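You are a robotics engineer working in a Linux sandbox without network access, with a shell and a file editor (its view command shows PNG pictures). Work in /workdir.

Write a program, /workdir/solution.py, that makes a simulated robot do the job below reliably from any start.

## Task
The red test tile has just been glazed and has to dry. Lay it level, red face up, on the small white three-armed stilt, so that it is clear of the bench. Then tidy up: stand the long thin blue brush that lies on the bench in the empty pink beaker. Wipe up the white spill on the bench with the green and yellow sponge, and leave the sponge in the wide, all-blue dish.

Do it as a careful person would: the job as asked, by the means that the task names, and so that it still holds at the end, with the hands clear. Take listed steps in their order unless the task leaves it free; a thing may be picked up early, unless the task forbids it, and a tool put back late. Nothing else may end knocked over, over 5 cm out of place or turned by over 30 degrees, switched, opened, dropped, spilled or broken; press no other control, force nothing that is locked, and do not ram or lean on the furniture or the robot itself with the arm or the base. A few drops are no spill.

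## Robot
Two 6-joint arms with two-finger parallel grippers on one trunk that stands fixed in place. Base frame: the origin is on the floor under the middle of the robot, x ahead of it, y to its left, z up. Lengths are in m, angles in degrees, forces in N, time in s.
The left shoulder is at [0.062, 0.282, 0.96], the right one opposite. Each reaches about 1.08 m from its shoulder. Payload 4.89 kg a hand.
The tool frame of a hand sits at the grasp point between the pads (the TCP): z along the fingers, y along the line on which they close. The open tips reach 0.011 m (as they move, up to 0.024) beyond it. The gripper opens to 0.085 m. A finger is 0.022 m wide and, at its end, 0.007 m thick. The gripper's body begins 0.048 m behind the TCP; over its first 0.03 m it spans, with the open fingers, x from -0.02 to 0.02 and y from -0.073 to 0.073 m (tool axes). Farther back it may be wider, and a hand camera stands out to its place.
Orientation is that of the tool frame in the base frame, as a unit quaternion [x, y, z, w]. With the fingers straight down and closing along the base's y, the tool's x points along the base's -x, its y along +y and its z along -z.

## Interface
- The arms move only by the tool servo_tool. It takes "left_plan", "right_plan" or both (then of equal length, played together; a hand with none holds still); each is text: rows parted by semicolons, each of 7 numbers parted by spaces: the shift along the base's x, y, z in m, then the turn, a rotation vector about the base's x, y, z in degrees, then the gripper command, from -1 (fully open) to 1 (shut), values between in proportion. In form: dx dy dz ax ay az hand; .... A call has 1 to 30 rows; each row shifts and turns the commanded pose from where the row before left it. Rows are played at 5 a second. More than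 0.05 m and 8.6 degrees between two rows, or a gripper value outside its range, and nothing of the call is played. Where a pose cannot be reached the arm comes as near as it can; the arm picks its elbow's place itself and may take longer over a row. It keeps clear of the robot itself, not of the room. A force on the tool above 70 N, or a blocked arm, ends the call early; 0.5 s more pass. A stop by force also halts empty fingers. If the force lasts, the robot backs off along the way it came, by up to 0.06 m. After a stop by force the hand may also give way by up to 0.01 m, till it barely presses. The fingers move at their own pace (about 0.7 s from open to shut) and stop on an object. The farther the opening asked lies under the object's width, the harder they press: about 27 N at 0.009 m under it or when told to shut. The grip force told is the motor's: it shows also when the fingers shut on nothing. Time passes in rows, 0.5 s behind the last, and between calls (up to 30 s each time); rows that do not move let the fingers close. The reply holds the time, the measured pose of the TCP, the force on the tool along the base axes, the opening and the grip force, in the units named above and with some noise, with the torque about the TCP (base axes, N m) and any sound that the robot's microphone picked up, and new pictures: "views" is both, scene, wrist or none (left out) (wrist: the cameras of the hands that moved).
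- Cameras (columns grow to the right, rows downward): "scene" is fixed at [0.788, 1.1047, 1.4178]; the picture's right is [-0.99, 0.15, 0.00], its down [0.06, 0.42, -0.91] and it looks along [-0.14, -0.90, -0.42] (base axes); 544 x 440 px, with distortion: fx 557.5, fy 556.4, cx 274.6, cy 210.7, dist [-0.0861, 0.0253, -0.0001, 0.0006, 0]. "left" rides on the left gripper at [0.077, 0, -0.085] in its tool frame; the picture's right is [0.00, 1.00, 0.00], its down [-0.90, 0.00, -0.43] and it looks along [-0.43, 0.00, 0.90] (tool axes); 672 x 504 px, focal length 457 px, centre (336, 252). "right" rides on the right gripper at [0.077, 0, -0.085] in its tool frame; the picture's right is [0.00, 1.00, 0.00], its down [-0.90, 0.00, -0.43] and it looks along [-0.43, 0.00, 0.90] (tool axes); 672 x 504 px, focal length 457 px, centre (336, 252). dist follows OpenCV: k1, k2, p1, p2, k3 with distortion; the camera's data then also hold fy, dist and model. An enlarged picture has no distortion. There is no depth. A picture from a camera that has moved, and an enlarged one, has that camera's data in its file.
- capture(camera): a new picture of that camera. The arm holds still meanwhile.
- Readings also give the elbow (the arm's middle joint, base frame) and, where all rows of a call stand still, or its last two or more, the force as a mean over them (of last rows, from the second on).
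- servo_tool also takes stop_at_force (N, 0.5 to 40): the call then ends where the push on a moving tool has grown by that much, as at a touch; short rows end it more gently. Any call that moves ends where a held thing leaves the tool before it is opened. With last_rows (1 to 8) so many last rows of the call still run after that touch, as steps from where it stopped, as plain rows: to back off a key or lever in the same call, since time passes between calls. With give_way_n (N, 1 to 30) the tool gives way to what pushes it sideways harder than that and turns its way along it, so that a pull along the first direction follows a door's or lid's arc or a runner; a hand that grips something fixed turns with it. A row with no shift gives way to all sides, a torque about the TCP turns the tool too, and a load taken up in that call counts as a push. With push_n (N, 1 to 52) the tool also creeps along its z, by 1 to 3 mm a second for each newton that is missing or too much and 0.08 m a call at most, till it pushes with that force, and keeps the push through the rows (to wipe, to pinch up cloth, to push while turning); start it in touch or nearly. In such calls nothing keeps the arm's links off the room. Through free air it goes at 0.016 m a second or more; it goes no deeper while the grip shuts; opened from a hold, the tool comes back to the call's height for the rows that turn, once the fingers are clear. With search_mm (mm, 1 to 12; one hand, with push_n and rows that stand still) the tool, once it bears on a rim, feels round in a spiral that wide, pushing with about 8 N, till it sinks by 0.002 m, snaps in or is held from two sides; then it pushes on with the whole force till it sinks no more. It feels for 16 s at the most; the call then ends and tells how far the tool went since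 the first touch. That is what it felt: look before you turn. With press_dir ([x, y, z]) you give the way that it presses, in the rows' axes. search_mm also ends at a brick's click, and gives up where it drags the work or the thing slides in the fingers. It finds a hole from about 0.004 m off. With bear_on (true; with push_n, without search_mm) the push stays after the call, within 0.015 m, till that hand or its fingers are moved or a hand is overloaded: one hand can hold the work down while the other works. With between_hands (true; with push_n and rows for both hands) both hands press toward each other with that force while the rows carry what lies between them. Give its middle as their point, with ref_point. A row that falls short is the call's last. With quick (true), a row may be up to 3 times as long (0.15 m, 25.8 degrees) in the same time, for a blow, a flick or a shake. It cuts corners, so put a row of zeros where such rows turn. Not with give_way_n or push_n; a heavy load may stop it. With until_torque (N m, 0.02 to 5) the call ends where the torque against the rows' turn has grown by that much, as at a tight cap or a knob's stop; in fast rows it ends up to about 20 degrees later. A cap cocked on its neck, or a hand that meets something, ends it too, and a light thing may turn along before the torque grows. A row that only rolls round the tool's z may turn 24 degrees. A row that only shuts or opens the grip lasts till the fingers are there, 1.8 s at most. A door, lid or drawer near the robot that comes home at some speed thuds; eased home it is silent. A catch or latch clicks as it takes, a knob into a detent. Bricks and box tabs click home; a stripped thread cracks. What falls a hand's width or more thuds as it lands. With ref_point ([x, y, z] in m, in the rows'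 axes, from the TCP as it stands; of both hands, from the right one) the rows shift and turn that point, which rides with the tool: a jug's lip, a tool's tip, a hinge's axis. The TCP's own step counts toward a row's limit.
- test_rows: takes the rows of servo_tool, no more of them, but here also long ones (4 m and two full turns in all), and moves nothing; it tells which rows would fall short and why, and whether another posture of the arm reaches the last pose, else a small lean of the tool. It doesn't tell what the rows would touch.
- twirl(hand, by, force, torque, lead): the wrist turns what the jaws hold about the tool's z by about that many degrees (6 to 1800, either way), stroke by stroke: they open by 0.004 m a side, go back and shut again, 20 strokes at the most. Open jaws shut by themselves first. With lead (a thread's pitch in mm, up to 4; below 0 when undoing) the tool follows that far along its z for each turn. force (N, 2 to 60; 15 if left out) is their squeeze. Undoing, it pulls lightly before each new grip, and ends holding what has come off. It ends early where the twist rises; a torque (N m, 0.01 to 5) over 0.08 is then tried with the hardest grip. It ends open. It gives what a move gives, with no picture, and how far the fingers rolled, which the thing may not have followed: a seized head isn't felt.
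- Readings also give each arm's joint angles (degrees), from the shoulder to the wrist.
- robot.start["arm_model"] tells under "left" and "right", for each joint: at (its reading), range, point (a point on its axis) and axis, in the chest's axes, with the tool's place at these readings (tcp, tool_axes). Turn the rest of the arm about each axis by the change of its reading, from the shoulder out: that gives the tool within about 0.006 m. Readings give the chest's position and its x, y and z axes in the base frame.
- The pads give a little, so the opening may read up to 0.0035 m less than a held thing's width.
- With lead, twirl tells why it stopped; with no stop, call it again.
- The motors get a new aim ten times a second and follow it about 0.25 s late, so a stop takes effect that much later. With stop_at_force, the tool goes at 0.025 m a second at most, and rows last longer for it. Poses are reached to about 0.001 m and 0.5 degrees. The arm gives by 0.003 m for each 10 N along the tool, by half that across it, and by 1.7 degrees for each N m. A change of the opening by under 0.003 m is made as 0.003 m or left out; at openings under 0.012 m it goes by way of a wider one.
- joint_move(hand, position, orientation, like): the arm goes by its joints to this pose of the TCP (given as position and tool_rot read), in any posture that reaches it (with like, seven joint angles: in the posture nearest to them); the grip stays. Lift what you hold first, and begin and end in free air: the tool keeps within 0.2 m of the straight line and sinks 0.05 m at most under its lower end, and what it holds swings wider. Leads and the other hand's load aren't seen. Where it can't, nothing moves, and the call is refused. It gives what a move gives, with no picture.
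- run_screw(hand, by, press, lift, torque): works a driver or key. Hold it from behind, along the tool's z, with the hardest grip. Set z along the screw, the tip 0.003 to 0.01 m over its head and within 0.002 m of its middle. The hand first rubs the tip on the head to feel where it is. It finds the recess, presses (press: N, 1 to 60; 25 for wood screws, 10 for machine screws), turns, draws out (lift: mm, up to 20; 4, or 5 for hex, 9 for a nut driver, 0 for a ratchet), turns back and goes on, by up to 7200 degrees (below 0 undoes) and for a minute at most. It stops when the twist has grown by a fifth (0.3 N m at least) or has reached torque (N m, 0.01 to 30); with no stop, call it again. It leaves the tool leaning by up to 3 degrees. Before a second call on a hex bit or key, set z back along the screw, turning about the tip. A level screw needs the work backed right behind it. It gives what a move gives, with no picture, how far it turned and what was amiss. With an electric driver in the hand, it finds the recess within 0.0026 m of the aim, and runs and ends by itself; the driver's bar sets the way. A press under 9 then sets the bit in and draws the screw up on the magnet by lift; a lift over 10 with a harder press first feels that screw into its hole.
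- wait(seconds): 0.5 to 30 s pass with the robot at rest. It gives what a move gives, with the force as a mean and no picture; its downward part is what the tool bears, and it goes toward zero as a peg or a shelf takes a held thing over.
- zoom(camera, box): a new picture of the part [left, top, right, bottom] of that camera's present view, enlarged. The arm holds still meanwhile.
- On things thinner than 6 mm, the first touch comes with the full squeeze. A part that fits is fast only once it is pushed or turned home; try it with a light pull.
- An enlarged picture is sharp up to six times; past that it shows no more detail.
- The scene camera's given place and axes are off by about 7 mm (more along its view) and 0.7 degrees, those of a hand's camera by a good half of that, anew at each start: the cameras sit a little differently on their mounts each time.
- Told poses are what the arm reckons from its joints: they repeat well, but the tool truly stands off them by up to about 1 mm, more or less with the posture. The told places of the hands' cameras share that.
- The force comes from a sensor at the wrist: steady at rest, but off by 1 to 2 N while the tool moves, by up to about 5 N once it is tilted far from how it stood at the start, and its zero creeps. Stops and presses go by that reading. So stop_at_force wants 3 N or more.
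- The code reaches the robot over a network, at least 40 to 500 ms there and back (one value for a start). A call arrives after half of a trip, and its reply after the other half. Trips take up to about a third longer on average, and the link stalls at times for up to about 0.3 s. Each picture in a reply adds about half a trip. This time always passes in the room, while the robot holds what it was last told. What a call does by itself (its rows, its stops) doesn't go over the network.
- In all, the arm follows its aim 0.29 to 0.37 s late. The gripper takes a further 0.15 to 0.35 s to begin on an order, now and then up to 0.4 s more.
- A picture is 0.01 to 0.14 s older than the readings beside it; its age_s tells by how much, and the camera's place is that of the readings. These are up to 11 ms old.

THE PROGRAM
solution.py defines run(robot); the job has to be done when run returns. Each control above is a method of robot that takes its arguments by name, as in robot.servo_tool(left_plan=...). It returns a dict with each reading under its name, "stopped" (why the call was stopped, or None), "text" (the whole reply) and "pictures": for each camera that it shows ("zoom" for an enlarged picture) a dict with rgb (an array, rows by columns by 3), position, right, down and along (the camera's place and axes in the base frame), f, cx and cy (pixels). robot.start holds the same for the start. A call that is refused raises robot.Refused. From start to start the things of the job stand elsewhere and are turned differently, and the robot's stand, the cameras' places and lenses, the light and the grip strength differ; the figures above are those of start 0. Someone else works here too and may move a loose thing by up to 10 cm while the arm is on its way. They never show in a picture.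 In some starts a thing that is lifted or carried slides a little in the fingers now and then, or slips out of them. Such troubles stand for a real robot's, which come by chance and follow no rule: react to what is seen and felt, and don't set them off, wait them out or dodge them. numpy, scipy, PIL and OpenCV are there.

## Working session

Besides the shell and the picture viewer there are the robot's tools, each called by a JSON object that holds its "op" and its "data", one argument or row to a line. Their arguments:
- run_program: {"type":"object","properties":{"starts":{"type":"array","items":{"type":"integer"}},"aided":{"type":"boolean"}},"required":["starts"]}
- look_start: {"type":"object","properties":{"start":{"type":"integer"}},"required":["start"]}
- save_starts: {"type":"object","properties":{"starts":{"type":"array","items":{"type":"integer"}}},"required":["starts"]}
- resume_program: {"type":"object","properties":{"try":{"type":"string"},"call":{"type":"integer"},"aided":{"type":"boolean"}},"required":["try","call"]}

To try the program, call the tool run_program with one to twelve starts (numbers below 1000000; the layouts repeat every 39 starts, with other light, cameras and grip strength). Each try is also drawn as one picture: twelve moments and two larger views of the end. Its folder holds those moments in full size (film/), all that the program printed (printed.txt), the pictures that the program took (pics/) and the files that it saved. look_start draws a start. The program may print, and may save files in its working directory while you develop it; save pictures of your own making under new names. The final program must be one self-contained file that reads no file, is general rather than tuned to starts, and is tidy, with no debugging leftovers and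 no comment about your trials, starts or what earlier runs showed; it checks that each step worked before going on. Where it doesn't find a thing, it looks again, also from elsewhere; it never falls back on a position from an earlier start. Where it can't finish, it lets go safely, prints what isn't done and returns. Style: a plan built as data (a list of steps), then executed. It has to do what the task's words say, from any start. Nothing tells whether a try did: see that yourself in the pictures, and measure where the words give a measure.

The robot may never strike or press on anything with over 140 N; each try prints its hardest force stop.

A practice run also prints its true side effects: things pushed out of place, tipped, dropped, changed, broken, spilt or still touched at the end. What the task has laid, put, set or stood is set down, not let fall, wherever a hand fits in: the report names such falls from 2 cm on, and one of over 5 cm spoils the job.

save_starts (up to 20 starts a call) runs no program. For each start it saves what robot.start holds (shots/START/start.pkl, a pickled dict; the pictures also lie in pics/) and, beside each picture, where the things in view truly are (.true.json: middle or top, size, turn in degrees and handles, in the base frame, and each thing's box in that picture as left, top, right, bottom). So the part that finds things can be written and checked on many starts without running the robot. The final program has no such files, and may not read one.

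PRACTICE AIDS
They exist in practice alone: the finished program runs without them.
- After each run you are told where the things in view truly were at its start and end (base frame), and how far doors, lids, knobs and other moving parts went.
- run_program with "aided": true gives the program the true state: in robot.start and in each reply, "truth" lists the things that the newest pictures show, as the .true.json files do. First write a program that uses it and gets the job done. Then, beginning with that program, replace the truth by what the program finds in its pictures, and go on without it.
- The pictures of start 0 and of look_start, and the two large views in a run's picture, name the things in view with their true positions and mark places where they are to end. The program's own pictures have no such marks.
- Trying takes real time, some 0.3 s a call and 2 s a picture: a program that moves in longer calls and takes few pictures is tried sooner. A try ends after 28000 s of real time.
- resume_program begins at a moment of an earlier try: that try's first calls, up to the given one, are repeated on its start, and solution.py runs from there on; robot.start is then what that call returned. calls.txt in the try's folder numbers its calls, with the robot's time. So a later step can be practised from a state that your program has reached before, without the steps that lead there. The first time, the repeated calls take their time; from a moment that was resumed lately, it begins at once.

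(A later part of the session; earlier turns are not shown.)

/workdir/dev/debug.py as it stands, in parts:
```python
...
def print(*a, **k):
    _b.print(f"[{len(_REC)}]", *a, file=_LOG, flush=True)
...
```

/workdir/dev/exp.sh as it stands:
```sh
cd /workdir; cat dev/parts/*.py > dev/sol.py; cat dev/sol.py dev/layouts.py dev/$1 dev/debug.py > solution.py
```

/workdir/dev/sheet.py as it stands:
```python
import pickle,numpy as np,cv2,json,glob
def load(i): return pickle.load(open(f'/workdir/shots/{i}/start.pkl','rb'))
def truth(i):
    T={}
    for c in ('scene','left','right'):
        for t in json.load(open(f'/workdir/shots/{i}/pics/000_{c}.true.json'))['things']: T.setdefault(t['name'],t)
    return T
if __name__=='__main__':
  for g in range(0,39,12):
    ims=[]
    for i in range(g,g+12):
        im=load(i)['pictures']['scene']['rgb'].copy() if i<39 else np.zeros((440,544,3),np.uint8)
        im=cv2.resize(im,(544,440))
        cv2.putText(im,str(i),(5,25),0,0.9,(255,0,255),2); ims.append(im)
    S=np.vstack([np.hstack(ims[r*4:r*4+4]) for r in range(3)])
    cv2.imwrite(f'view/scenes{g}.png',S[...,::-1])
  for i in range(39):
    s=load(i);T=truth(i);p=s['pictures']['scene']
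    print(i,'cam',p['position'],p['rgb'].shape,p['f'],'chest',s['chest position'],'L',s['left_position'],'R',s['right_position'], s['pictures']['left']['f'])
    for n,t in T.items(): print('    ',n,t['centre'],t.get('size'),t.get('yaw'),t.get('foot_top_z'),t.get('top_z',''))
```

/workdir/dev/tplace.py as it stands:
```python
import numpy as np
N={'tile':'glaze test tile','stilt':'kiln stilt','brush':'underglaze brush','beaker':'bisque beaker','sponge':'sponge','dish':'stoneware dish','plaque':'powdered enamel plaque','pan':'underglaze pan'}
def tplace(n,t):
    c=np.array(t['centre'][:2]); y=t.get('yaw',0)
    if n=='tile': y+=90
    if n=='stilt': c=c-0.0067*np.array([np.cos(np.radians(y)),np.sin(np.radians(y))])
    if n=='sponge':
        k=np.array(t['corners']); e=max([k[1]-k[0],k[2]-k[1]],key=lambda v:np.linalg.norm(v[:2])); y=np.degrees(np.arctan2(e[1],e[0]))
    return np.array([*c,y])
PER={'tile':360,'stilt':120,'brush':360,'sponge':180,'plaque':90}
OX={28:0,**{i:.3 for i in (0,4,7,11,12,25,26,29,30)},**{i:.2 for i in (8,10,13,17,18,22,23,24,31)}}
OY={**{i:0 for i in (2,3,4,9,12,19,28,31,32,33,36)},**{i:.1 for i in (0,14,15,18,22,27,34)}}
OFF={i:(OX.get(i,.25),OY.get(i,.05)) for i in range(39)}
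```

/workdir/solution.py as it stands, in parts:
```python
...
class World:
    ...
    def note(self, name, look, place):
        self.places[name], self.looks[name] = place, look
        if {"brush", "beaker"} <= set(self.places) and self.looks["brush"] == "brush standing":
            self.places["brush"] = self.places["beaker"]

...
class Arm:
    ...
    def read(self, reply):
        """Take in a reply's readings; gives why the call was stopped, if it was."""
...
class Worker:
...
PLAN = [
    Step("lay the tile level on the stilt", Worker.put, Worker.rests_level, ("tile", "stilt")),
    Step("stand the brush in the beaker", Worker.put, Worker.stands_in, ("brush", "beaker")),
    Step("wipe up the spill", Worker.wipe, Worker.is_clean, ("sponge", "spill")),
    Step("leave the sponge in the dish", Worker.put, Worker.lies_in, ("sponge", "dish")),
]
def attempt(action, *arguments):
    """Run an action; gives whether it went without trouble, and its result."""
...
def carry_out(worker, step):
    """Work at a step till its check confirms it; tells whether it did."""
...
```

{"op": "resume_program", "data": {
  "try": "028_start339",
  "call": 185
}}

```text
start 339: the program ran to its end; ended at 372 s after 0 calls; force stops 0; side effects: clay sponge tipped; picture: runs/029_start339/film.png
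truly, at the start (base frame, m): glaze test tile middle [0.659, 0.106, 0.884], turned 66.0 degrees; kiln stilt middle [0.806, 0.301, 0.884], turned -178.0 degrees; underglaze brush middle [0.916, 0.269, 0.884], turned 75.0 degrees; bisque beaker middle [0.727, 0.402, 0.932], turned 58.0 degrees; sponge middle [1.027, 0.073, 0.896]; stoneware dish middle [0.834, -0.326, 0.895], turned -89.0 degrees; powdered enamel plaque middle [0.689, 0.28, 0.882], turned -80.0 degrees
truly, at the end (base frame, m): glaze test tile middle [0.815, 0.302, 0.892], turned 75.0 degrees; kiln stilt middle [0.806, 0.301, 0.884], turned -178.0 degrees; underglaze brush middle [0.731, 0.376, 0.974], turned -88.0 degrees; bisque beaker middle [0.727, 0.402, 0.932], turned 58.0 degrees; sponge middle [0.829, -0.007, 0.896]; stoneware dish middle [0.834, -0.326, 0.895], turned -89.0 degrees; tile press ram middle [1.015, 0.2, 1.009], slid to -0.0 (shut 0.0, open 0.06); tile press lever middle [0.993, 0.158, 1.233], turned to -0.0 degrees (shut 0.0, open 70.0); clay extruder ram middle [1.01, -0.08, 1.156], slid to -0.0 (shut 0.0, open 0.075); powdered enamel plaque middle [0.689, 0.28, 0.882], turned -80.0 degrees; clay extruder lever middle [1.001, -0.122, 1.328], turned to -0.0 degrees (shut 0.0, open 70.0); banding wheel top middle [1.02, 0.47, 0.96], turned to -0.0 degrees (shut 0.0, open 360.0); clay bench cloths drawer middle [0.756, 0.221, 0.76], slid to 0.0 (shut 0.0, open 0.317); banding wheel middle [1.02, 0.47, 0.915], turned -90.0 degrees; clay slug middle [0.63, -0.45, 0.902], turned -90.0 degrees
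truly, parts that move: clay extruder ram slides from 0 (shut) to 75 (open) mm: -0 at the start, -0 to -0 on the way, -0 at the end; clay extruder lever turns from 0 (shut) to 70 (open) degrees: -0 at the start, -0 to -0 on the way, -0 at the end; clay bench stamps drawer slides from 0 (shut) to 317 (open) mm: 0 at the start, 0 to 0 on the way, 0 at the end; tile press lever turns from 0 (shut) to 70 (open) degrees: -0 at the start, -0 to -0 on the way, -0 at the end; tile press ram slides from 0 (shut) to 60 (open) mm: -0 at the start, -0 to -0 on the way, -0 at the end; banding wheel top turns from 0 (shut) to 360 (open) degrees: -0 at the start, -0 to -0 on the way, -0 at the end; clay bench cloths drawer slides from 0 (shut) to 317 (open) mm: 0 at the start, 0 to 0 on the way, 0 at the end; clay bench sponges drawer slides from 0 (shut) to 317 (open) mm: 0 at the start, 0 to 0 on the way, 0 at the end
KeyError: 'scene'
```

```bash
cd /workdir; cat runs/029_start339/printed.txt | tail -20; grep -n "class Lookout" -A45 dev/parts/*.py | cut -d- -f3- | head -70; cat dev/debug.py; cat dev/exp_i.py
```

```text
KeyError: 'scene'
dev/parts/20_vision.py:295:class Lookout:
    """Follows the beaker with the fixed camera, which tells a shift far better than a place."""
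    SHAPE = Shape(beaker_side_probes(), "pink", BEAKER_HEIGHT, 0.025, enough=0.45)

    def __init__(self, robot):
        self.robot, self.camera = robot, View(robot.start["pictures"]["scene"])
        self.sighting = self.place = None

    def sight(self, near):
        """Where the beaker seems to stand, close to a place; None if it is hidden."""
        span = np.arange(-0.2, 0.201, 0.005)
        bearing = np.degrees(np.arctan2(*(near - self.camera.eye)[1::-1]))
        places = grid(span + near[0], span + near[1], (bearing,))
        pixels = self.camera.project(grid(*around(near, 0.15).reshape(2, 2), (BENCH, BENCH + BEAKER_HEIGHT)))
        box = np.clip([pixels.min(0), pixels.max(0)], 0, self.camera.rgb.shape[1::-1]).astype(int)
        if np.diff(box, axis=0).min() < 30:
            return None
        view = View(self.robot.zoom(camera="scene", box=box.ravel().tolist())["pictures"]["zoom"])
        scores = view.match(self.SHAPE.probes, bench_frame(places))[0]
        place, score = refit(self.SHAPE, view, places[np.argmax(scores)])
        return place * (1, 1, 0) if score > self.SHAPE.enough else None

    def follow(self, place):
        """The beaker's place now, given where it is thought to be."""
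        sighting = self.sight(place if self.sighting is None else self.sighting)
        if sighting is not None:
            if self.sighting is not None and apart(sighting, self.sighting) > 0.025:
                shown = self.place + sighting - self.sighting
                place = shown if apart(shown, place) > 0.025 else place
            self.sighting, self.place = sighting, place
        return place


def mount_error(pictures, tool):
    """How far a hand camera sits from its told place, from where its open fingers show."""
    bright = np.max([picture["rgb"].max(-1) for picture in pictures], 0).astype(np.float32)
    bright = np.log(cv2.GaussianBlur(bright, (0, 0), 1.0) + 20)
    picture = pictures[-1]
    axes = tool[:3, :3].T @ np.column_stack([picture[key] for key in ("right", "down", "along")])
    eye = (picture["position"] - tool[:3, 3]) @ tool[:3, :3]
    half, tip = OPEN / 2, tip_reach(OPEN)
    fingers = mirrored(((0.011, half + 0.002, tip), (0.011, half + 0.006, tip), (0, 0, 1)),
                       ((0.007, half, tip), (-0.007, half, tip), (0, -1, 0)),
                       ((-0.011, half, tip - 0.004), (-0.011, half, tip - 0.02), (0, -1, 0)))
    outline_probe = edge("light", 1, *fingers, (0.0002, 0.0005, 0.001))



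# ---- development wrapper
import pickle as _pickle, time as _time, traceback as _tb, builtins as _b
_LOG = open("log.txt", "w")
_REC = []
def print(*a, **k):
    _b.print(f"[{len(_REC)}]", *a, file=_LOG, flush=True)
class _Spy:
    def __init__(s, r): s.r, s.start, s.Refused = r, r.start, r.Refused
    def __getattr__(s, n):
        f = getattr(s.r, n)
        def g(**k):
            rep = f(**k)
            import sys
            fr, st = sys._getframe(1), []
            while fr and fr.f_code.co_name != 'run':
                st.append(fr.f_code.co_name); fr = fr.f_back
            w = _W[0] if _W else None
            info = dict(stack=st[::-1])
            if w and n == 'capture':
                a = w.left if k['camera'] == 'left' else w.right
                info.update(frame=a.frame, err=a.mount_error, width=a.width, load=a.load and (a.load.name, a.load.frame.copy()), places=dict(w.world.places), anchor=w.world.anchor)
            rr = {kk: v for kk, v in rep.items() if kk not in ('text', 'pictures')}
            if n == 'capture':
                p = dict(rep['pictures'][k['camera']]); p['rgb'] = cv2.imencode('.png', p['rgb'])[1]; rr['picture'] = p
            if n == 'zoom':
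                p = dict(rep['pictures']['zoom']); p['rgb'] = cv2.imencode('.jpg', p['rgb'])[1]; rr['zoomed'] = p
            if w: info['loads'] = [a.load and (a.load.name, a.load.frame.copy()) for a in w.arms]
            _REC.append((n, k, rr, info))
            if rep.get('stopped') and 'as was asked' not in rep['stopped']: print('STOPPED', rep['stopped'], st[::-1])
            if 'sound' in rep.get('text', ''): print('SOUND', [l for l in rep['text'].split('\n') if 'sound' in l])
            if rep.get('clock', 0) > 1300: raise RuntimeError('dev time limit')
            return rep
        return g
_W = []
_init = Worker.__init__
def _init2(self, robot): _init(self, robot); _W[:] = [self]
Worker.__init__ = _init2
def _trace(name):
    f = getattr(Worker, name)
    def g(self, *a, **k):
        r = f(self, *a, **k)
        W = self.world
        print(name, [x for x in a if isinstance(x, str)][:1], r if isinstance(r, (bool, np.bool_)) else '', *([W.looks['sponge'][7:], (W.places['sponge'] - W.anchor).round(3).tolist()] if name == 'bring_closer' and 'sponge' in W.places else []))
        return r
    setattr(Worker, name, g)
for _n in ('bring_closer', 'tug', 'haul', 'push_over', 'pick'): _trace(_n)
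_run = run
def run(robot):
    t = _time.time(); c = _time.process_time()
    try:
        _run(_Spy(robot))
    except Exception:
        print(_tb.format_exc()); _b.print(_tb.format_exc().splitlines()[-1])
    finally:
        print('calls', len(_REC), 'pics', sum(r[0] == 'capture' for r in _REC), 'real %.0f cpu %.0f' % (_time.time() - t, _time.process_time() - c), 'clock', [r[2].get('clock') for r in _REC if 'clock' in r[2]][-1:])
        _pickle.dump(_REC, open('rec.pkl', 'wb'))
def run(robot):
    arm=Arm(robot,'left'); print(arm.pose.round(3)); p=arm.pose.copy()
    def look(t):
        v=View(arm.picture()); m=np.maximum(*(COLOURS[c](*np.moveaxis(v.rgb,-1,0)) for c in('green','yellow')))>.5
        print(t,m[380:].mean().round(2))
    look('start')
    arm.play([shifted(p,d) for d in [(0,0,.03),(0,0,-.015),(0,0,.03),(0,0,-.015),(0,0,0)]]); look('shake z')
    arm.play([shifted(p,d) for d in [(.02,0,0),(-.025,0,0),(.02,0,0),(-.025,0,0),(0,0,0)]]); look('shake x')
    arm.play([shifted(p,d) for d in [(0,.02,0),(0,-.025,0),(0,.02,0),(0,-.025,0),(0,0,0)]]); look('shake y')
    q=p.copy(); q[0]-=.08; q[4:]=(-10,0); arm.move(q); look('upright')
    q[4:]=(-10,20); arm.move(q); look('roll')
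    arm.set_opening(.04); arm.set_opening(OPEN); look('work')
```

```bash
cd /workdir; cat > /tmp/q.py <<'E'
import pickle,numpy as np
R=pickle.load(open('runs/028_start339/rec.pkl','rb'))
err={}
for i,(n,k,rr,info) in enumerate(R[:200]):
    if n=='capture' and 'err' in info:
        err[k['camera']]=info['err']; last=info
        if i>150: print(i,k,info['stack'][-4:],{a:np.round(b,3).tolist() for a,b in info['places'].items() if a=='sponge'})
print({k:np.round(v,5).tolist() for k,v in err.items()}); print(last['anchor'].tolist()); print({a:np.round(b,4).tolist() for a,b in last['places'].items()})
E
python3 /tmp/q.py; sed -n 178,190p runs/028_start339/calls.txt | cut -c1-150; grep -n "mount_error" dev/parts/*.py
```

```text
152 {'camera': 'left'} ['look_at', 'view_of', 'view', 'picture'] {'sponge': [1.021, 0.073, 47.75]}
156 {'camera': 'right'} ['see_stain', 'view_of', 'view', 'picture'] {'sponge': [1.021, 0.073, 47.75]}
159 {'camera': 'right'} ['look_at', 'view_of', 'view', 'picture'] {'sponge': [1.021, 0.073, 47.75]}
163 {'camera': 'left'} ['look_at', 'view_of', 'view', 'picture'] {'sponge': [1.021, 0.073, 47.75]}
167 {'camera': 'left'} ['view_from_near', 'view_of', 'view', 'picture'] {'sponge': [1.028, 0.065, 48.0]}
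184 {'camera': 'left'} ['look_at', 'view_of', 'view', 'picture'] {'sponge': [1.024, 0.07, 48.0]}
188 {'camera': 'right'} ['view_from_near', 'view_of', 'view', 'picture'] {'sponge': [0.83, -0.007, 16.75]}
193 {'camera': 'right'} ['g', 'pick', 'view', 'picture'] {'sponge': [0.827, -0.007, 17.25]}
{'left': [0.00238, -0.00175, 0.001], 'right': [0.00525, 0.00113, -0.00512]}
[0.9380000000000015, -0.08124999999999871, 0.0]
{'dish': [0.833, -0.325, 0.0], 'spill': [0.7273, -0.1207, 0.0], 'pan': [0.719, -0.28, 0.0], 'sponge': [0.8269, -0.007, 17.25], 'stilt': [0.8122, 0.301, 61.25], 'beaker': [0.7288, 0.4018, 0.0], 'plaque': [0.6925, 0.2813, 9.75], 'tile': [0.8146, 0.3035, 165.3382], 'brush': [0.7288, 0.4018, 0.0]}
178 355.2 s servo_tool
179 357.4 s servo_tool
180 360.0 s servo_tool
181 362.6 s servo_tool
182 364.8 s servo_tool
183 369.2 s servo_tool
184 370.7 s wait
185 371.2 s capture
186 377.3 s servo_tool
187 382.1 s servo_tool
188 383.5 s wait
189 384.0 s capture
190 387.3 s servo_tool
dev/parts/20_vision.py:328:def mount_error(pictures, tool):
dev/parts/40_arm.py:16:        self.opening, self.load, self.mount_error = OPEN, None, np.zeros(3)
dev/parts/40_arm.py:97:        return View(self.picture(), self.frame[:3, :3] @ self.mount_error, moved_balls(self.frame, self.front))
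dev/parts/60_worker.py:75:            arm.mount_error = mount_error(pictures + [arm.picture()], arm.frame)
```

```bash
cd /workdir; cat > dev/exp_j.py <<'E'

def run(robot):
    robot.start["pictures"]["scene"]=robot.capture(camera="scene")["pictures"]["scene"]
    w=Worker(robot); W=w.world; W.anchor=np.array([0.938,-0.08125,0.0])
    w.left.mount_error=np.array([0.00238, -0.00175, 0.001]); w.right.mount_error=np.array([0.00525, 0.00113, -0.00512])
    P={'dish': [0.833, -0.325, 0.0], 'spill': [0.7273, -0.1207, 0.0], 'pan': [0.719, -0.28, 0.0], 'sponge': [0.8269, -0.007, 17.25], 'stilt': [0.8122, 0.301, 61.25], 'beaker': [0.7288, 0.4018, 0.0], 'plaque': [0.6925, 0.2813, 9.75], 'tile': [0.8146, 0.3035, 165.3382], 'brush': [0.7288, 0.4018, 0.0]}
    for n,p in P.items(): W.note(n,{'brush':'brush standing','sponge':'sponge upturned'}.get(n,n),np.array(p))
    w.finished={'tile','stilt','brush','beaker'}
    for step in PLAN[2:]:
        print(step.aim,carry_out(w,step),W.looks['sponge'])
    for arm in w.arms: attempt(w.park,arm)
E
sh dev/exp.sh exp_j.py; python3 -c "import ast;ast.parse(open('/workdir/solution.py').read())"; cat dev/parts/50_choose.py
```

```text
# ---------------------------------------------------------------- choosing grips and viewpoints

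@dataclass
class Handling:
    """How a thing is gripped: the openings before, on and asked of it, and the tips' height."""
    approach: float
    width: float
    asked: float
    top: float
    tip_height: float
    yaws: tuple
    pitches: tuple
    along: tuple = (0,)
    rolls: tuple = (0,)
    cost: float = 0.0


TILE_PITCHES = (0, -10, 10, -20, 20, -30, 30)
HANDLINGS = {
    "tile": [Handling(0.070, TILE[1], 0, TILE[2], 0.0012, (0, 180), TILE_PITCHES),
             Handling(OPEN, TILE[0], 0, TILE[2], 0.0012, (90, 270), TILE_PITCHES, cost=0.006)],
    "brush": [Handling(0.026, 0.007, 0, 0.007, 0.0006, (0, 180), TILE_PITCHES, (0.036, 0.026), (0, -7, 7)),
              Handling(0.02, 0.007, 0, 0.007, 0.0004, (0, 180), TILE_PITCHES, (0, -0.03, -0.055, -0.076, 0.05),
                       (0, -7, 7, -13, 13), cost=0.01)],
    "sponge": [Handling(0.078, 0.046, 0.040, SPONGE[2], 0.010, (0, 180), tuple(range(-40, 41, 10)), (0, -0.01, 0.01))],
}


@dataclass
class Grip:
    """A tool frame in the frame of the thing that it grips."""
    handling: Handling
    frame: np.ndarray
    cost: float

    @property
    def standoff(self):
        """How far the hand is drawn back when its tips are just clear of the thing."""
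        return (self.handling.top - self.handling.tip_height + 0.016) / -self.frame[2, 2]


def grips_on(name):
    """The ways to grip a thing, with the pads' bearing part where it is meant to be."""
    grips = []
    for handling in HANDLINGS[name]:
        pad = pad_points(handling.width)
        for yaw, pitch, roll, along in grid(handling.yaws, handling.pitches, handling.rolls, handling.along):
            tool = hand_frame((0, 0, 0, yaw, pitch, roll))
            tool[2, 3] = handling.tip_height - located(tool, tip_corners(handling.width))[:, 2].min()
            points = located(tool, pad)
            tool[:2, 3] = (along, 0) - points[points[:, 2] < handling.top, :2].mean(0)
            cost = (handling.cost + 0.001 * abs(roll) + 0.3 * abs(along - handling.along[0])
                    + 0.0001 * abs(pitch) + 0.008 * (pitch / max(handling.pitches)) ** 2)
            grips.append(Grip(handling, tool, cost))
    return grips


@dataclass
class Goal:
    """The frames at which a thing may be put on a base, and how far the hand comes down and draws back.

    If the thing rests in another way there, look names that way and stance is its frame in the thing's.
    """
    frames: np.ndarray
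    base: str
    hover: float
    retreat: float = 0.05
    look: str = None
    stance: np.ndarray = field(default_factory=frame)


YAWS = np.arange(-180, 180, 15)
TIGHT_ROOM, LEAST_ROOM, AMPLE_ROOM = 0.003, 0.005, 0.025


def goal_at(base, place):
    """Where the thing that belongs on or in base has to get, given the base's place."""
    places = grid(place[:1], place[1:2], YAWS)
    if base == "beaker":
        lean = frame(turn(1, -70), (-0.014, 0, 0.002)) @ frame(turn(0, (0, -25, 25)))
        standing = lean @ frame(origin=(BRUSH_LENGTH / 2, 0, -BRUSH_RADIUS))
        frames = (bench_frame(places, BEAKER_FLOOR)[:, None] @ standing).reshape(-1, 4, 4)
        return Goal(frames, base, 0.125, 0.14, "brush standing")
    height, hover = {"stilt": (STILT_HEIGHT, 0.015), "dish": (DISH_FLOOR, 0.035)}.get(base, (0, 0.02))
    return Goal(bench_frame(places, height), base, hover)


def goal_on_end(place):
    """Where the upturned sponge has to get to stand on an end, from which it can be pushed over."""
    stance = frame(np.array([(0, 1, 0), (0, 0, -1), (-1, 0, 0)]).T, (SPONGE[0] / 2, 0, SPONGE[2] / 2))
    frames = goal_at("bench", place).frames @ np.linalg.inv(stance)
    return Goal(frames, "bench", 0.02, 0.08, "sponge on end", stance)


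def room_to_grip(world, arm, name, grip):
    """The pose for a grip, and the free room on the way in to it."""
    pose = arm.linkage.poses(world.frame(name) @ grip.frame)
    way = line(pose, backed(pose, grip.standoff + 0.015), 4)
    front = finger_balls(grip.handling.approach)
    return pose, world.clearance(arm.linkage, way, front, (name, world.seat(name)[0], "bench", "spill")).min()


def room_to_put(world, arm, load, goal):
    """The poses that put a load at a goal's frames, and the free room on the way down to each."""
    poses = arm.linkage.poses(goal.frames @ np.linalg.inv(load.frame))
    ways = np.stack([shifted(poses, share * goal.hover * UP) for share in (0, 0.5, 1)]
                    + [backed(poses, share * goal.retreat) for share in (0.5, 1)], 1)
    front = np.vstack([front_balls(load.width, load), finger_balls(load.width + 0.025)])
    room = world.clearance(arm.linkage, ways, front, (load.name, goal.base, "bench", "spill")).min(1)
    if goal.base == "beaker":
        room = np.minimum(room, 2 * (poses[:, 2] - BENCH - BEAKER_HEIGHT - 0.008))
    return poses, room


def best_grip(world, arms, name, goals):
    """The arm and grip with the most room, both where the thing lies and at all its goals."""
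    if world.is_caught(name) or world.looks[name] in STANDING:
        return None
    options = [(room_to_grip(world, arm, name, grip), arm, grip) for arm in arms for grip in grips_on(name)]
    options = [(min(room, AMPLE_ROOM), grip.cost + 0.004 * travel_cost(pose, arm.pose), arm, grip)
               for (pose, room), arm, grip in options if room > LEAST_ROOM]
    best, best_merit = None, -np.inf
    for room, cost, arm, grip in sorted(options, key=lambda option: option[1] - option[0]):
        if room - cost <= best_merit:
            break
        load = Load(name, np.linalg.inv(grip.frame), grip.handling.width)
        room = min([room] + [room_to_put(world, arm, load, goal)[1].max() for goal in goals])
        if room > LEAST_ROOM and room - cost > best_merit:
            best, best_merit = (arm, grip), room - cost
    return best


def pinches_on(body, opening, roll_cost):
    """Rough holds that do for drawing a soft thing along the bench: tool frames in its frame, and their costs.

    The tips are down at the bench, so that the thing can't roll out under them.
    """
    skews, pitches, rolls, alongs, asides, ends = grid(
        np.arange(-45, 46, 7.5), np.arange(-60, 61, 7.5), np.arange(-18, 19, 6),
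        (0, -0.01, 0.01, -0.02, 0.02, -0.03, 0.03), (0, -0.007, 0.007), (0, 180)).T
    tools = hand_frame(np.column_stack([np.zeros((len(skews), 3)), skews + ends, pitches, rolls]))
    tips = np.vstack([tip_corners(width) for width in (opening, 0.06, 0.04, 0.02)])
    tools[:, 2, 3] = 0.002 - located(tools, tips)[..., 2].min(1)
    pads = located(tools, pad_points(0.03)[::7])
    bearing = pads[..., 2:] < body[-1]
    tools[:, :2, 3] = np.column_stack([alongs, asides]) - (pads[..., :2] * bearing).sum(1) / bearing.sum(1)
    fingers = moved_balls(frame(origin=BENCH * UP) @ tools, finger_balls(opening))
    gaps = (distance(fingers[..., :3], [body]) - fingers[..., 3]).min(1)
    costs = (0.00025 * np.abs(skews) + 0.0001 * np.abs(pitches) + roll_cost * np.abs(rolls)
             + 0.2 * np.abs(asides) + 15 * alongs ** 2 + np.maximum(0.003 - gaps, 0))
    return tools[gaps > -0.002], costs[gaps > -0.002]


def ways_out(world, name):
    """Shifts that take a thing along the bench into the open, the best first."""
    place = world.places[name]
    lengths, bearings = grid(np.arange(0.12, 0.33, 0.04), np.arange(110, 251, 5)).T
    shifts = lengths[:, None] * turn(2, bearings)[..., 0]
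    shifts = shifts[world.over_bench(place + shifts, 0.11)]
    lying = moved_balls(bench_frame(place), LOAD_BALLS[name])
    swept = lying[:, :3] + np.linspace(0.15, 1, 10)[:, None, None, None] * shifts[:, None]
    gaps = (np.minimum(distance(swept, world.fittings()) + 0.012, distance(swept, world.things((name,))) - 0.012)
            - lying[:, 3]).min(-1)
    merits = np.minimum(gaps[-1], 0.06) + 3 * np.minimum(gaps.min(0), 0.02) - 0.1 * apart(place + shifts, (0.6, -0.1))
    return [shifts[i] for i in np.argsort(-merits) if gaps[:, i].min() > min(0, gaps[0].max() - 0.004)]


def best_pull(world, arms, name):
    """An arm, its opening and its poses for drawing a soft thing out: before the pinch, at it and at the end."""
    def room_at(arm, opening, poses):
        return world.clearance(arm.linkage, poses, finger_balls(opening), (name, "bench", "spill"))

    options = []
    for opening in (OPEN, 0.07):
        tools, costs = pinches_on(world.body(name), opening, 0.0012 if world.is_caught(name) else 0.0004)
        for arm in arms:
            poses = arm.linkage.poses(world.frame(name) @ tools)
            entries = backed(poses, (world.body(name)[-1] + 0.008) / -tools[:, 2, 2, None])
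            room = np.full(len(poses), 0.015)
            for share in (0, 0.5, 1):
                rows = room > TIGHT_ROOM
                room[rows] = np.minimum(room[rows], room_at(arm, opening, (poses + share * (entries - poses))[rows]))
            merits = 2.5 * room - costs - 0.002 * travel_cost(poses, arm.pose)
            options += [(merits[i], room[i], arm, opening, entries[i], poses[i])
                        for i in np.flatnonzero(room > TIGHT_ROOM)]
    shifts = ways_out(world, name)
    for _, room, arm, opening, entry, pose in sorted(options, key=lambda option: -option[0])[:100]:
        for shift in shifts:
            if room_at(arm, opening, line(pose, shifted(pose, shift), 16)).min() > max(0.75 * room, TIGHT_ROOM):
                return arm, opening, entry, pose, shifted(pose, shift)
    raise Trouble(f"the {name} is out of reach")


def leaning_back(world, arm, name, pose, heading):
    """A pose with the shut tips just above their place, and the fingers pointing along heading as far as may be."""
    tips = backed(pose, -tip_reach(0))[:3] + 0.015 * UP
    poses = backed(grid(*tips[:, None], pose[3:4], np.arange(-30, 31, 10), (0, -10, 10)), tip_reach(0))
    ways = np.vstack([line(pose, poses, 6), [backed(poses, 0.06)]])
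    room = world.clearance(arm.linkage, ways, finger_balls(OPEN), (name, "bench", "spill")).min(0)
    poses = np.vstack([poses[room > LEAST_ROOM], pose])
    return poses[np.argmax(hand_frame(poses)[:, :3, 2] @ heading)]


def best_nudge(world, arms, name):
    """An arm, and the poses between which its shut fingers push the standing sponge over, green side up."""
    options, height = [], 0.75 * world.body(name)[-1]
    landed = located(world.frame(name), line((0, -0.04, 0.016), (0, -0.07, 0.016), 2))
    if distance(landed, world.solids((name, "bench", "spill"))).min() < 0.045 or not world.over_bench(landed).all():
        return None
    for yaw, pitch in grid(YAWS[::3], (0, -20, 20)):
        way = hand_frame([(0, y, height, yaw, pitch, 0) for y in np.linspace(0.042, -0.035, 5)])
        for arm in arms:
            poses = arm.linkage.poses(world.frame(name) @ way @ frame(origin=(0, 0, -tip_reach(0))))
            room = min(world.clearance(arm.linkage, poses, finger_balls(0), (name,)).min(), AMPLE_ROOM)
            if room > LEAST_ROOM:
                options.append((room - 0.004 * travel_cost(poses[0], arm.pose), arm, poses[0], poses[-1]))
    return max(options, key=lambda option: option[0])[1:] if options else None


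def open_place(world, name, near, margin=0.055):
    """A place on the bench for a thing, near a point and well clear of everything else."""
    x0, x1, y0, y1 = world.area
    places = grid(np.arange(x0 + 0.13, x1, 0.02), np.arange(y0, y1, 0.02), (0,))
    gaps = distance(places + BENCH * UP, world.solids((name, "bench")))
    return places[np.argmax(np.minimum(gaps, BODIES[name][3] + margin) - 0.15 * apart(places, near))]


def best_viewpoint(world, arm, points, reach, subject=None, near=None, attitudes=None, unlike=()):
    """The pose from which an arm's camera sees points best from about reach away, and its merit.

    The pose keeps close to near, if given, and looks from another side than the eyes in unlike.
    """
    if attitudes is None:
        attitudes = grid(YAWS[::2], (-25, -10, 5, 20, 35), (0,))
    asides, shares = ((0, -12, 12, -24, 24), (0.8, 1, 1.25, 1.6)) if arm.load else ((0,), (1, 1.25, 1.6))
    aims = grid((6, 15, 24), asides, reach * np.array(shares))
    targets = CAMERA_AT + (turn(1, -aims[:, 0]) @ turn(0, aims[:, 1]))[..., 2] * aims[:, 2:]
    axes = hand_frame(np.pad(attitudes, ((0, 0), (3, 0))))[:, None, :3, :3]
    frames = frame(axes, points.mean(0) - (axes @ targets[..., None])[..., 0]).reshape(-1, 4, 4)
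    poses = arm.linkage.poses(frames)
    room = world.clearance(arm.linkage, poses, arm.front)
    usable = (room > 0.012) & (world.over_bench(poses) if arm.load else True)
    if not usable.any():
        return None, -np.inf
    frames, poses, room = frames[usable], poses[usable], room[usable]
    rays = located(np.linalg.inv(frames), points) - CAMERA_AT
    right, down, along = np.moveaxis(rays @ CAMERA_AXES, -1, 0)
    seen = (np.abs(right) < 0.68 * along) & (np.abs(down) < 0.5 * along)
    front = arm.front[:, :3] - CAMERA_AT
    passing = dot(front, front) - (rays @ front.T) ** 2 / dot(rays, rays)[..., None]
    seen &= (passing > (1.2 * arm.front[:, 3]) ** 2).all(-1)
    eyes = located(frames, CAMERA_AT[None])
    solids = world.solids((subject, "bench", "spill"))
    seen &= np.all([distance(points + share * (eyes - points), solids) > 0.003
                    for share in (0.05, 0.12, 0.2, 0.3, 0.4, 0.5, 0.6, 0.75)], 0)
    sights = eyes[:, 0] - points.mean(0)
    lengths = np.linalg.norm(sights, axis=1)
    merit = (2.5 * seen.mean(1) + 4 * np.minimum(room, 0.05) - 0.25 * lengths / reach + 0.6 * sights[:, 2] / lengths
             - (0.4 * travel_cost(poses, arm.pose) if near is None else 0.6 * travel_cost(poses, near)))
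    merit -= 3 * world.exposure(poses, arm.load) + 4 * np.maximum(0.01 - world.beaker_margin(poses, arm.front), 0)
    for eye in unlike:
        earlier = (eye - points.mean(0)) / np.linalg.norm(eye - points.mean(0))
        merit -= 0.5 * ramp(sights @ earlier / lengths, 0.75, 1)
    return poses[np.argmax(merit)], merit.max()


def wiping_way(world, arm, stain, overshoot):
    """Poses that take the held sponge to and fro over the stained points, and their free room."""
    options = []
    for yaw in YAWS:
        turned = bench_frame((*stain.mean(0)[:2], yaw))
        local = located(np.linalg.inv(turned), stain)[:, :2]
        inset = np.array(SPONGE[:2]) / 2 - (overshoot, 0.03 + overshoot / 2)
        low, high = local.min(0) + inset, local.max(0) - inset
        low, high = np.minimum(low, (low + high) / 2), np.maximum(high, (low + high) / 2)
        lanes = np.linspace(low[0], high[0], int((high[0] - low[0]) / 0.03) + 2)
        corners = [(x, y, 0) for x in lanes for y in (low[1], high[1], low[1])]
        poses = arm.linkage.poses(turned @ frame(origin=corners) @ np.linalg.inv(arm.load.frame))
        way = np.vstack([line(a, b, 4) for a, b in zip(poses, poses[1:])])
        room = world.clearance(arm.linkage, way, arm.front, ("bench", "spill")).min()
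        options.append((min(room, 0.04) - 0.02 * travel_cost(poses[0], arm.pose), poses, room))
    return max(options, key=lambda option: option[0])[1:]
```

{"op": "resume_program", "data": {
  "try": "028_start339",
  "call": 185
}}

```text
start 339: the program ran to its end; ended at 577 s after 96 calls; force stops 0; side effects: none; picture: runs/030_start339/film.png
truly, at the start (base frame, m): glaze test tile middle [0.659, 0.106, 0.884], turned 66.0 degrees; kiln stilt middle [0.806, 0.301, 0.884], turned -178.0 degrees; underglaze brush middle [0.916, 0.269, 0.884], turned 75.0 degrees; bisque beaker middle [0.727, 0.402, 0.932], turned 58.0 degrees; sponge middle [1.027, 0.073, 0.896]; stoneware dish middle [0.834, -0.326, 0.895], turned -89.0 degrees; powdered enamel plaque middle [0.689, 0.28, 0.882], turned -80.0 degrees
truly, at the end (base frame, m): glaze test tile middle [0.815, 0.302, 0.892], turned 75.0 degrees; kiln stilt middle [0.806, 0.301, 0.884], turned -178.0 degrees; underglaze brush middle [0.731, 0.376, 0.974], turned -88.0 degrees; bisque beaker middle [0.727, 0.402, 0.932], turned 58.0 degrees; sponge middle [0.834, -0.328, 0.907]; stoneware dish middle [0.834, -0.326, 0.895], turned -89.0 degrees; clay slug middle [0.63, -0.45, 0.902], turned -90.0 degrees
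truly, parts that move: tile press ram slides from 0 (shut) to 60 (open) mm: -0 at the start, -0 to -0 on the way, -0 at the end; tile press lever turns from 0 (shut) to 70 (open) degrees: -0 at the start, -0 to -0 on the way, -0 at the end; clay extruder ram slides from 0 (shut) to 75 (open) mm: -0 at the start, -0 to -0 on the way, -0 at the end; clay extruder lever turns from 0 (shut) to 70 (open) degrees: -0 at the start, -0 to -0 on the way, -0 at the end; banding wheel top turns from 0 (shut) to 360 (open) degrees: -0 at the start, -0 to -0 on the way, -0 at the end; clay bench cloths drawer slides from 0 (shut) to 317 (open) mm: 0 at the start, 0 to 0 on the way, 0 at the end; clay bench stamps drawer slides from 0 (shut) to 317 (open) mm: 0 at the start, 0 to 0 on the way, 0 at the end; clay bench tests drawer slides from 0 (shut) to 317 (open) mm: 0 at the start, 0 to 0 on the way, 0 at the end
```

```bash
cd /workdir; cat runs/030_start339/log.txt | cut -c1-200; cat runs/030_start339/printed.txt | head
```

```text
[28] pick ['sponge'] True
[37] bring_closer ['sponge']  on end [-0.29, 0.119, 45.082]
[46] push_over [] 
[49] bring_closer ['sponge']   [-0.252, 0.079, 133.75]
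[62] pick ['sponge'] True
[81] wipe up the spill True sponge
[95] leave the sponge in the dish True sponge
[96] calls 96 pics 15 real 740 cpu 6 clock [577.0]
```

View /workdir/runs/030_start339/film.png

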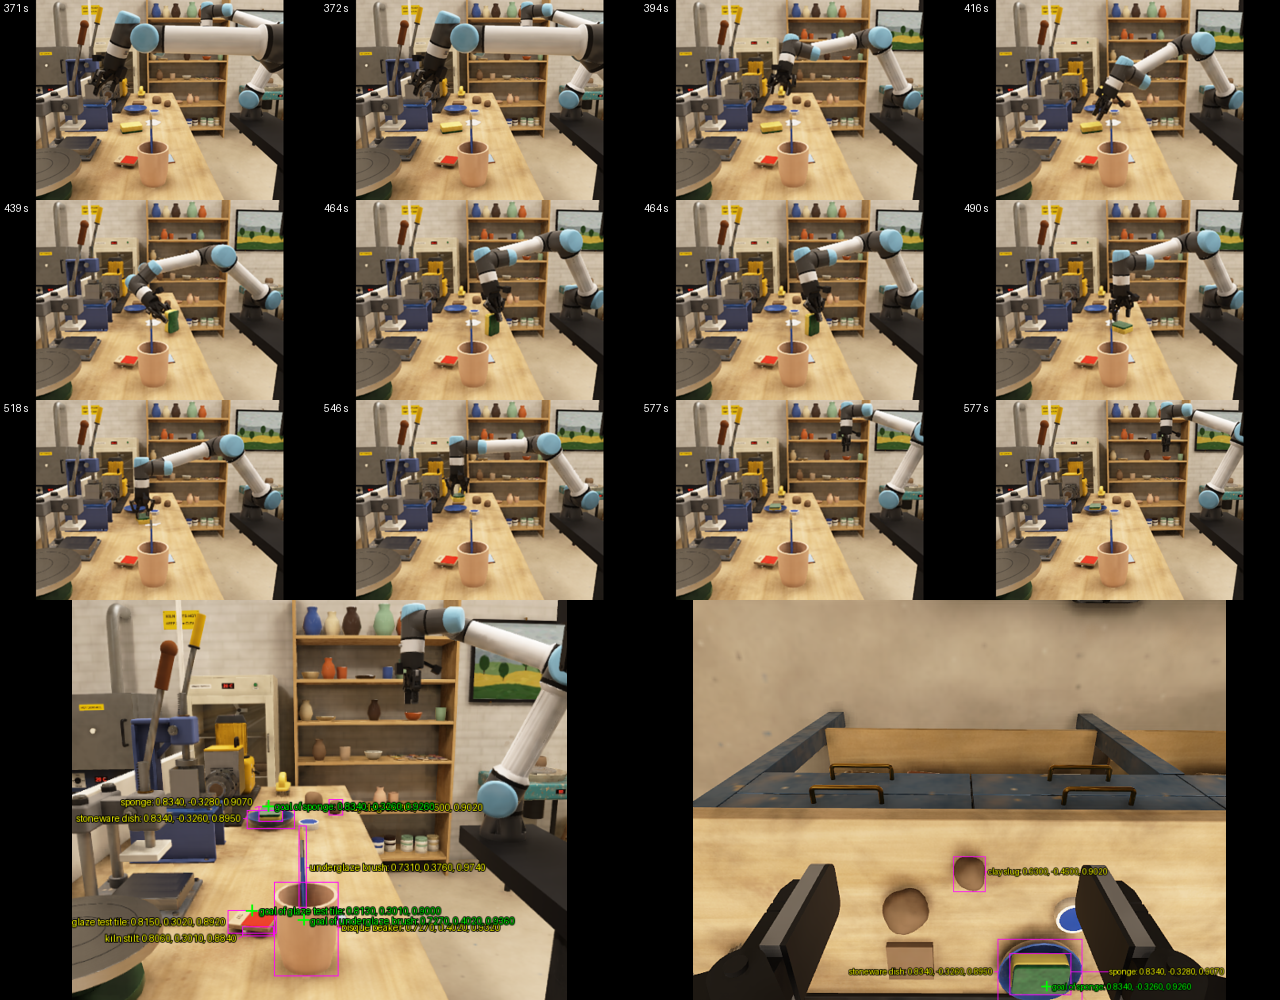

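```bash
cd /workdir; cat dev/tplan.py | head -40; ls -t dev/*.py | head -5; ls -t /tmp/*.py | head
```

```text
from sol import *
from sheet import load,truth
from tplace import *
import time,sys
class R:
    def __init__(s,i): s.start=load(i)
def setup(i):
    w=Worker(R(i)); T=truth(i); off=OFF[i]
    w.world.anchor=np.array([.69+off[0],-.18+off[1],0])
    for n in N:
        if N[n] in T: w.world.places[n]=tplace(n,T[N[n]])
    w.world.places['spill']=w.world.anchor+(-.21,-.02,0); w.world.looks={n:n for n in w.world.places}
    for a in w.arms: a.pose=np.array([0.38, 0.47 * a.linkage.side, 1.25, 0, 0, 0])
    return w
if __name__=='__main__':
  for i in (map(int,sys.argv[1:]) if sys.argv[1:] else range(39)):
    w=setup(i); W=w.world; out=f'{i:2d}'; t=time.time()
    for n,bases in (('tile',['stilt']),('brush',['beaker']),('sponge',['spill','dish'])):
        G=[goal_at(b,W.places[b]) for b in bases]
        c=best_grip(W,w.arms,n,G)
        if c:
            a,g=c; p,r=room_to_grip(W,a,n,g); L=Load(n,np.linalg.inv(g.frame),g.handling.width)
            out+=f' | {n[:3]} {a.name[0]} p{p[4]:.0f} r{p[5]:.0f} w{g.handling.width*1000:.0f} {r*1000:.0f}/'+'/'.join('%.0f'%(1000*room_to_put(W,a,L,x)[1].max()) for x in G)
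            if n=='brush': out+=' x%.0f y%.0f'%(g.frame[0,3]*1000,pose_of(g.frame)[3])
        else:
            goal=goal_at("bench", open_place(W,n,(0.6,W.places[bases[-1]][1]/3))); c=best_grip(W,w.arms,n,[goal])
            if c: out+=f' | {n[:3]} RELAY {c[0].name[0]} {pose_of(c[1].frame)[[0,4,5]].round(2)} to {goal.frames[0,:2,3].round(2)} {room_to_grip(W,c[0],n,c[1])[1]*1000:.0f}'
            elif n=='sponge':
                try: a,s,e=best_drag(W,w.arms,n); out+=f' | DRAG {a.name[0]} p{s[4]:.0f} {(e-s)[:2].round(2)}'
                except Trouble as e: out+=' | NODRAG'
            else: out+=f' | {n} NONE'
        W.places[n]=W.places[bases[-1]]
        if n=='brush': W.looks['brush']='brush standing'
    print(out,'%.0fs'%(time.time()-t))
dev/sol.py
dev/exp_j.py
dev/sol_028.py
dev/debug.py
dev/exp_i.py
/tmp/q.py
/tmp/sol_mc.py
```

```bash
cd /workdir; cat dev/parts/00_head.py dev/parts/30_world.py
```

```text
"""Tile onto the stilt, brush into the beaker, spill wiped up, sponge into the dish.

Everything is found in the pictures of the hand cameras. Moves are planned against a
model of the arms and of the bench machines, and contacts are made by touch.
Lengths are in m and angles in degrees. A hand pose is (x, y, z, yaw, pitch, roll); a
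place on the bench is (x, y, yaw).
"""
from copy import copy
from dataclasses import dataclass, field

import cv2
import numpy as np
from scipy import ndimage
from scipy.sparse.csgraph import dijkstra
from scipy.spatial.transform import Rotation

BENCH = 0.88
OPEN = 0.085
CAMERA_AT = np.array([0.077, 0.0, -0.085])
CAMERA_AXES = np.array([(0.0, 1.0, 0.0), (-0.903, 0.0, -0.429), (-0.429, 0.0, 0.903)]).T
UP = np.array([0.0, 0.0, 1.0])

TILE = (0.070, 0.050, 0.009)
SPONGE, SCOURER = (0.090, 0.060, 0.032), 0.007
STANDING = {"sponge on edge": (SPONGE[0], SPONGE[1]), "sponge on end": (SPONGE[1], SPONGE[0])}
STILT_HEIGHT = 0.008
BRUSH_LENGTH, BRUSH_RADIUS = 0.200, 0.0035
BEAKER_RADIUS, BEAKER_HEIGHT, BEAKER_FLOOR = 0.0435, 0.104, 0.008
DISH_RADIUS, DISH_HEIGHT, DISH_FLOOR = 0.072, 0.030, 0.010


class Trouble(Exception):
    """A step did not go as planned and has to be taken up again."""


# ---------------------------------------------------------------- the workshop

def block(x0, x1, y0, y1, top, bottom=0.0):
    """A solid is (x, y, yaw, half length, half width, corner radius, bottom, top)."""
    return ((x0 + x1) / 2, (y0 + y1) / 2, 0, (x1 - x0) / 2, (y1 - y0) / 2, 0, bottom, top)


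def post(x, y, radius, top, bottom=0.0):
    return (x, y, 0, 0, 0, radius, bottom, top)


def lever(foot, tip, y, radius):
    """A rod that leans from foot (x, height) to tip, as a stack of posts."""
    ends = line(foot, tip, 7)
    return [post((a[0] + b[0]) / 2, y, radius, b[1], a[1]) for a, b in zip(ends, ends[1:])]


# The fittings of the bench, measured from the middle of the extruder's front edge.
FITTINGS = np.array([
    # extruder
    block(0, 0.203, -0.082, 0.082, 0.006), block(0, 0.203, -0.061, 0.061, 0.12),
    block(0.01, 0.195, -0.035, 0.035, 0.215), block(0.045, 0.195, -0.03, 0.03, 0.335),
    post(0.07, 0, 0.012, 0.385), *lever((0.105, 0.29), (0.01, 0.58), -0.043, 0.02),
    # tile press
    block(-0.005, 0.195, 0.195, 0.365, 0.017), block(0.013, 0.136, 0.218, 0.342, 0.033),
    post(0.162, 0.223, 0.015, 0.21), post(0.162, 0.337, 0.015, 0.21),
    block(0.038, 0.113, 0.23, 0.33, 0.105, 0.088), block(0.045, 0.145, 0.252, 0.308, 0.21, 0.145),
    block(0.142, 0.182, 0.205, 0.355, 0.21, 0.155), post(0.075, 0.28, 0.011, 0.26),
    *lever((0.11, 0.162), (0.025, 0.475), 0.238, 0.018),
    # banding wheel, pug mill, wedging slab with its lumps and jars, clay scraps, back board
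    post(0.08, 0.55, 0.08, 0.085), post(0.08, 0.55, 0.112, 0.085, 0.05),
    block(-0.02, 0.19, -0.8, -0.223, 0.045), block(-0.03, 0.27, -0.9, -0.37, 0.35),
    block(-0.335, 0.27, 0.72, 1.2, 0.022), block(-0.3, 0.27, 0.81, 1.2, 0.14),
    post(-0.31, -0.37, 0.035, 0.06), post(-0.24, -0.47, 0.045, 0.06), block(-0.16, -0.05, -0.54, -0.42, 0.06),
    block(0.27, 0.4, -1.2, 1.2, 0.17),
])
WORK_AREA = np.array([-0.42, 0.24, -0.44, 0.75])
BENCH_TOP = block(0.25, 2, -2, 2, 0, -BENCH)
BODIES = {
    "tile": block(-0.035, 0.035, -0.025, 0.025, 0.018),
    "stilt": post(0, 0, 0.031, STILT_HEIGHT),
    "brush": block(-0.1, 0.1, -0.004, 0.004, 0.008),
    "brush standing": post(0, 0, 0.09, 0.2, 0.1),
    "beaker": post(0, 0, BEAKER_RADIUS, BEAKER_HEIGHT),
    "sponge": block(-0.045, 0.045, -0.03, 0.03, SPONGE[2]),
    "sponge upturned": block(-0.045, 0.045, -0.03, 0.03, SPONGE[2]),
    **{look: block(-length / 2, length / 2, -0.016, 0.016, top) for look, (length, top) in STANDING.items()},
    "dish": post(0, 0, DISH_RADIUS, DISH_HEIGHT),
    "pan": post(0, 0, 0.031, 0.022),
    "spill": post(0, 0, 0.055, 0.0005),
    "plaque": block(-0.033, 0.033, -0.033, 0.033, 0.015),
}
SEATS = {"tile": ("stilt", STILT_HEIGHT), "sponge": ("dish", DISH_FLOOR)}


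def distance(points, solids):
    """From each point to the nearest of the solids; below zero inside one."""
    if len(points) > 1 and points.size * len(solids) > 1e6:
        return np.concatenate([distance(half, solids) for half in np.array_split(points, 2)])
    x, y, yaw, half_x, half_y, radius, bottom, top = np.array(solids, np.float32).T
    points = points.astype(np.float32)
    dx, dy, height = points[..., 0, None] - x, points[..., 1, None] - y, points[..., 2, None] - BENCH
    cos, sin = np.cos(np.radians(yaw)), np.sin(np.radians(yaw))
    u, v = np.abs(dx * cos + dy * sin) - half_x, np.abs(dy * cos - dx * sin) - half_y

    def beyond(a, b):
        return np.sqrt(np.maximum(a, 0) ** 2 + np.maximum(b, 0) ** 2) + np.minimum(np.maximum(a, b), 0)

    return beyond(beyond(u, v) - radius, np.maximum(bottom - height, height - top)).min(-1)


class World:
    """What is known of the bench: where the extruder stands, and where and how the loose things lie."""

    def __init__(self):
        self.anchor = None
        self.places, self.looks = {}, {}
        self.random = np.random.default_rng(0)

    def note(self, name, look, place):
        self.places[name], self.looks[name] = place, look
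        if {"brush", "beaker"} <= set(self.places) and self.looks["brush"] == "brush standing":
            self.places["brush"] = self.places["beaker"]

    def shape(self, name):
        return SHAPES[self.looks[name]]

    def body(self, name):
        return BODIES[self.looks[name]]

    @property
    def area(self):
        return WORK_AREA + np.repeat(self.anchor[:2], 2)

    def over_bench(self, poses, margin=0.06):
        return poses[..., 0] > self.area[0] + margin

    def seat(self, name):
        """What a thing lies on, and how high above the bench."""
        base, height = SEATS.get(name, (None, 0))
        if base in self.places and name in self.places and apart(self.places[name], self.places[base]) < 0.04:
            return base, height
        return "bench", 0.0

    def frame(self, name):
        return bench_frame(self.places[name], self.seat(name)[1])

    def is_caught(self, name):
        """Whether the thing is the sponge and has a corner squeezed under a machine."""
        rim = outline(rectangle(-SPONGE[0] / 2, SPONGE[0] / 2, SPONGE[1] / 2), 0.008, 30)[0]
        return self.looks[name] == "sponge" and distance(located(self.frame(name), rim), self.fittings()).min() < -0.002

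    def fittings(self):
        return [] if self.anchor is None else list(FITTINGS + np.pad(self.anchor[:2], (0, 6)))

    def things(self, without=()):
        return [(*place, *self.body(name)[3:]) for name, place in self.places.items() if name not in without]

    def solids(self, without=()):
        return self.fittings() + self.things(without) + ([] if "bench" in without else [BENCH_TOP])

    def clearance(self, linkage, poses, front, touching=()):
        """The free room round an arm at each pose; below zero where it can't be there.

        front holds the balls of the fingers and their load, which may meet what is in touching.
        """
        shape, poses = poses.shape[:-1], poses.reshape(-1, 6)
        slack, links = linkage.posture(poses)
        room = 0.006 + 0.002 * slack
        for parts, without in ((moved_balls(hand_frame(poses), front), touching), (links, ())):
            rows = room > -0.01
            gaps = distance(parts[rows, :, :3], self.solids(without)) - parts[rows, :, 3]
            room[rows] = np.minimum(room[rows], gaps.min(-1))
        return room.reshape(shape)

    def beaker_margin(self, poses, front):
        """How far a hand at each pose stays from all places to which someone may move the beaker."""
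        if "beaker" not in self.places:
            return np.ones(poses.shape[:-1])
        hand = moved_balls(hand_frame(poses), np.vstack([front, BODY_BALLS]))
        anywhere = post(*self.places["beaker"][:2], BEAKER_RADIUS + 0.1, BEAKER_HEIGHT)
        return (distance(hand[..., :3], [anywhere]) - hand[..., 3]).min(-1)

    def exposure(self, poses, load):
        """How bad it would be for a load to fall from each pose: its height, and more over other things."""
        if load is None:
            return np.zeros(poses.shape[:-1])
        middles = (hand_frame(poses) @ load.frame)[..., :3, 3]
        gaps = distance(middles * (1, 1, 0) + BENCH * UP, self.solids(("bench", "stilt", "dish")))
        return middles[..., 2] - BENCH + 0.1 * ramp(gaps, 0.07, 0.02)

    def route(self, linkage, start, goal, front, load):
        """Poses to go through from start to goal, on a short way that keeps its distance and a load low.

        The way is sought among scattered poses, other ones each time; None if they hold none.
        """
        nodes = [start, goal]
        for end in (start, goal):
            for via in (shifted(end, 0.025 * UP), shifted(end, 0.05 * UP), shifted(end, 0.14 * UP),
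                        backed(end, 0.08), backed(end, 0.2)):
                nodes += [via, shifted(via, (-0.15, 0, 0)), np.array([*via[:3], *(start + goal - end)[3:]])]
        nodes = np.vstack([nodes, shifted(line(start, goal, 120), (-0.06, 0, 0.06))
                           + self.random.normal(size=(120, 6)) * (0.1, 0.08, 0.06, 40, 20, 4)])
        room = self.clearance(linkage, nodes, front)
        usable = (room > 0.012) & (self.over_bench(nodes) if load else True)
        usable[:2] = True
        nodes, room = nodes[usable], room[usable]
        costs = travel_cost(nodes[:, None], nodes) + 0.05
        tried = set()
        while len(tried) < 1500:
            lengths, before = dijkstra(costs, indices=0, return_predecessors=True)
            if np.isinf(lengths[1]):
                break
            path = [1]
            while path[0]:
                path.insert(0, before[path[0]])
            untried = [leg for leg in zip(path, path[1:]) if leg not in tried]
            if not untried:
                return nodes[path[1:]]
            for a, b in untried:
                tried.add((a, b))
                leg = line(nodes[a], nodes[b], int(costs[a, b] / 0.012))
                along = self.clearance(linkage, leg, front)
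                passable = along.min() >= min(room[a], room[b], 0.012) - 0.002
                risk = (60 * np.maximum(0.04 - along, 0) + 6 * np.maximum(self.exposure(leg, load) - 0.06, 0)
                        + 20 * np.maximum(0.01 - self.beaker_margin(leg, front), 0))
                costs[a, b] *= 1 + risk.mean() if passable else np.inf
        return None


def travel_cost(a, b):
    return np.linalg.norm((np.asarray(a) - b) * (1, 1, 1, 0.002, 0.004, 0.004), axis=-1)
```

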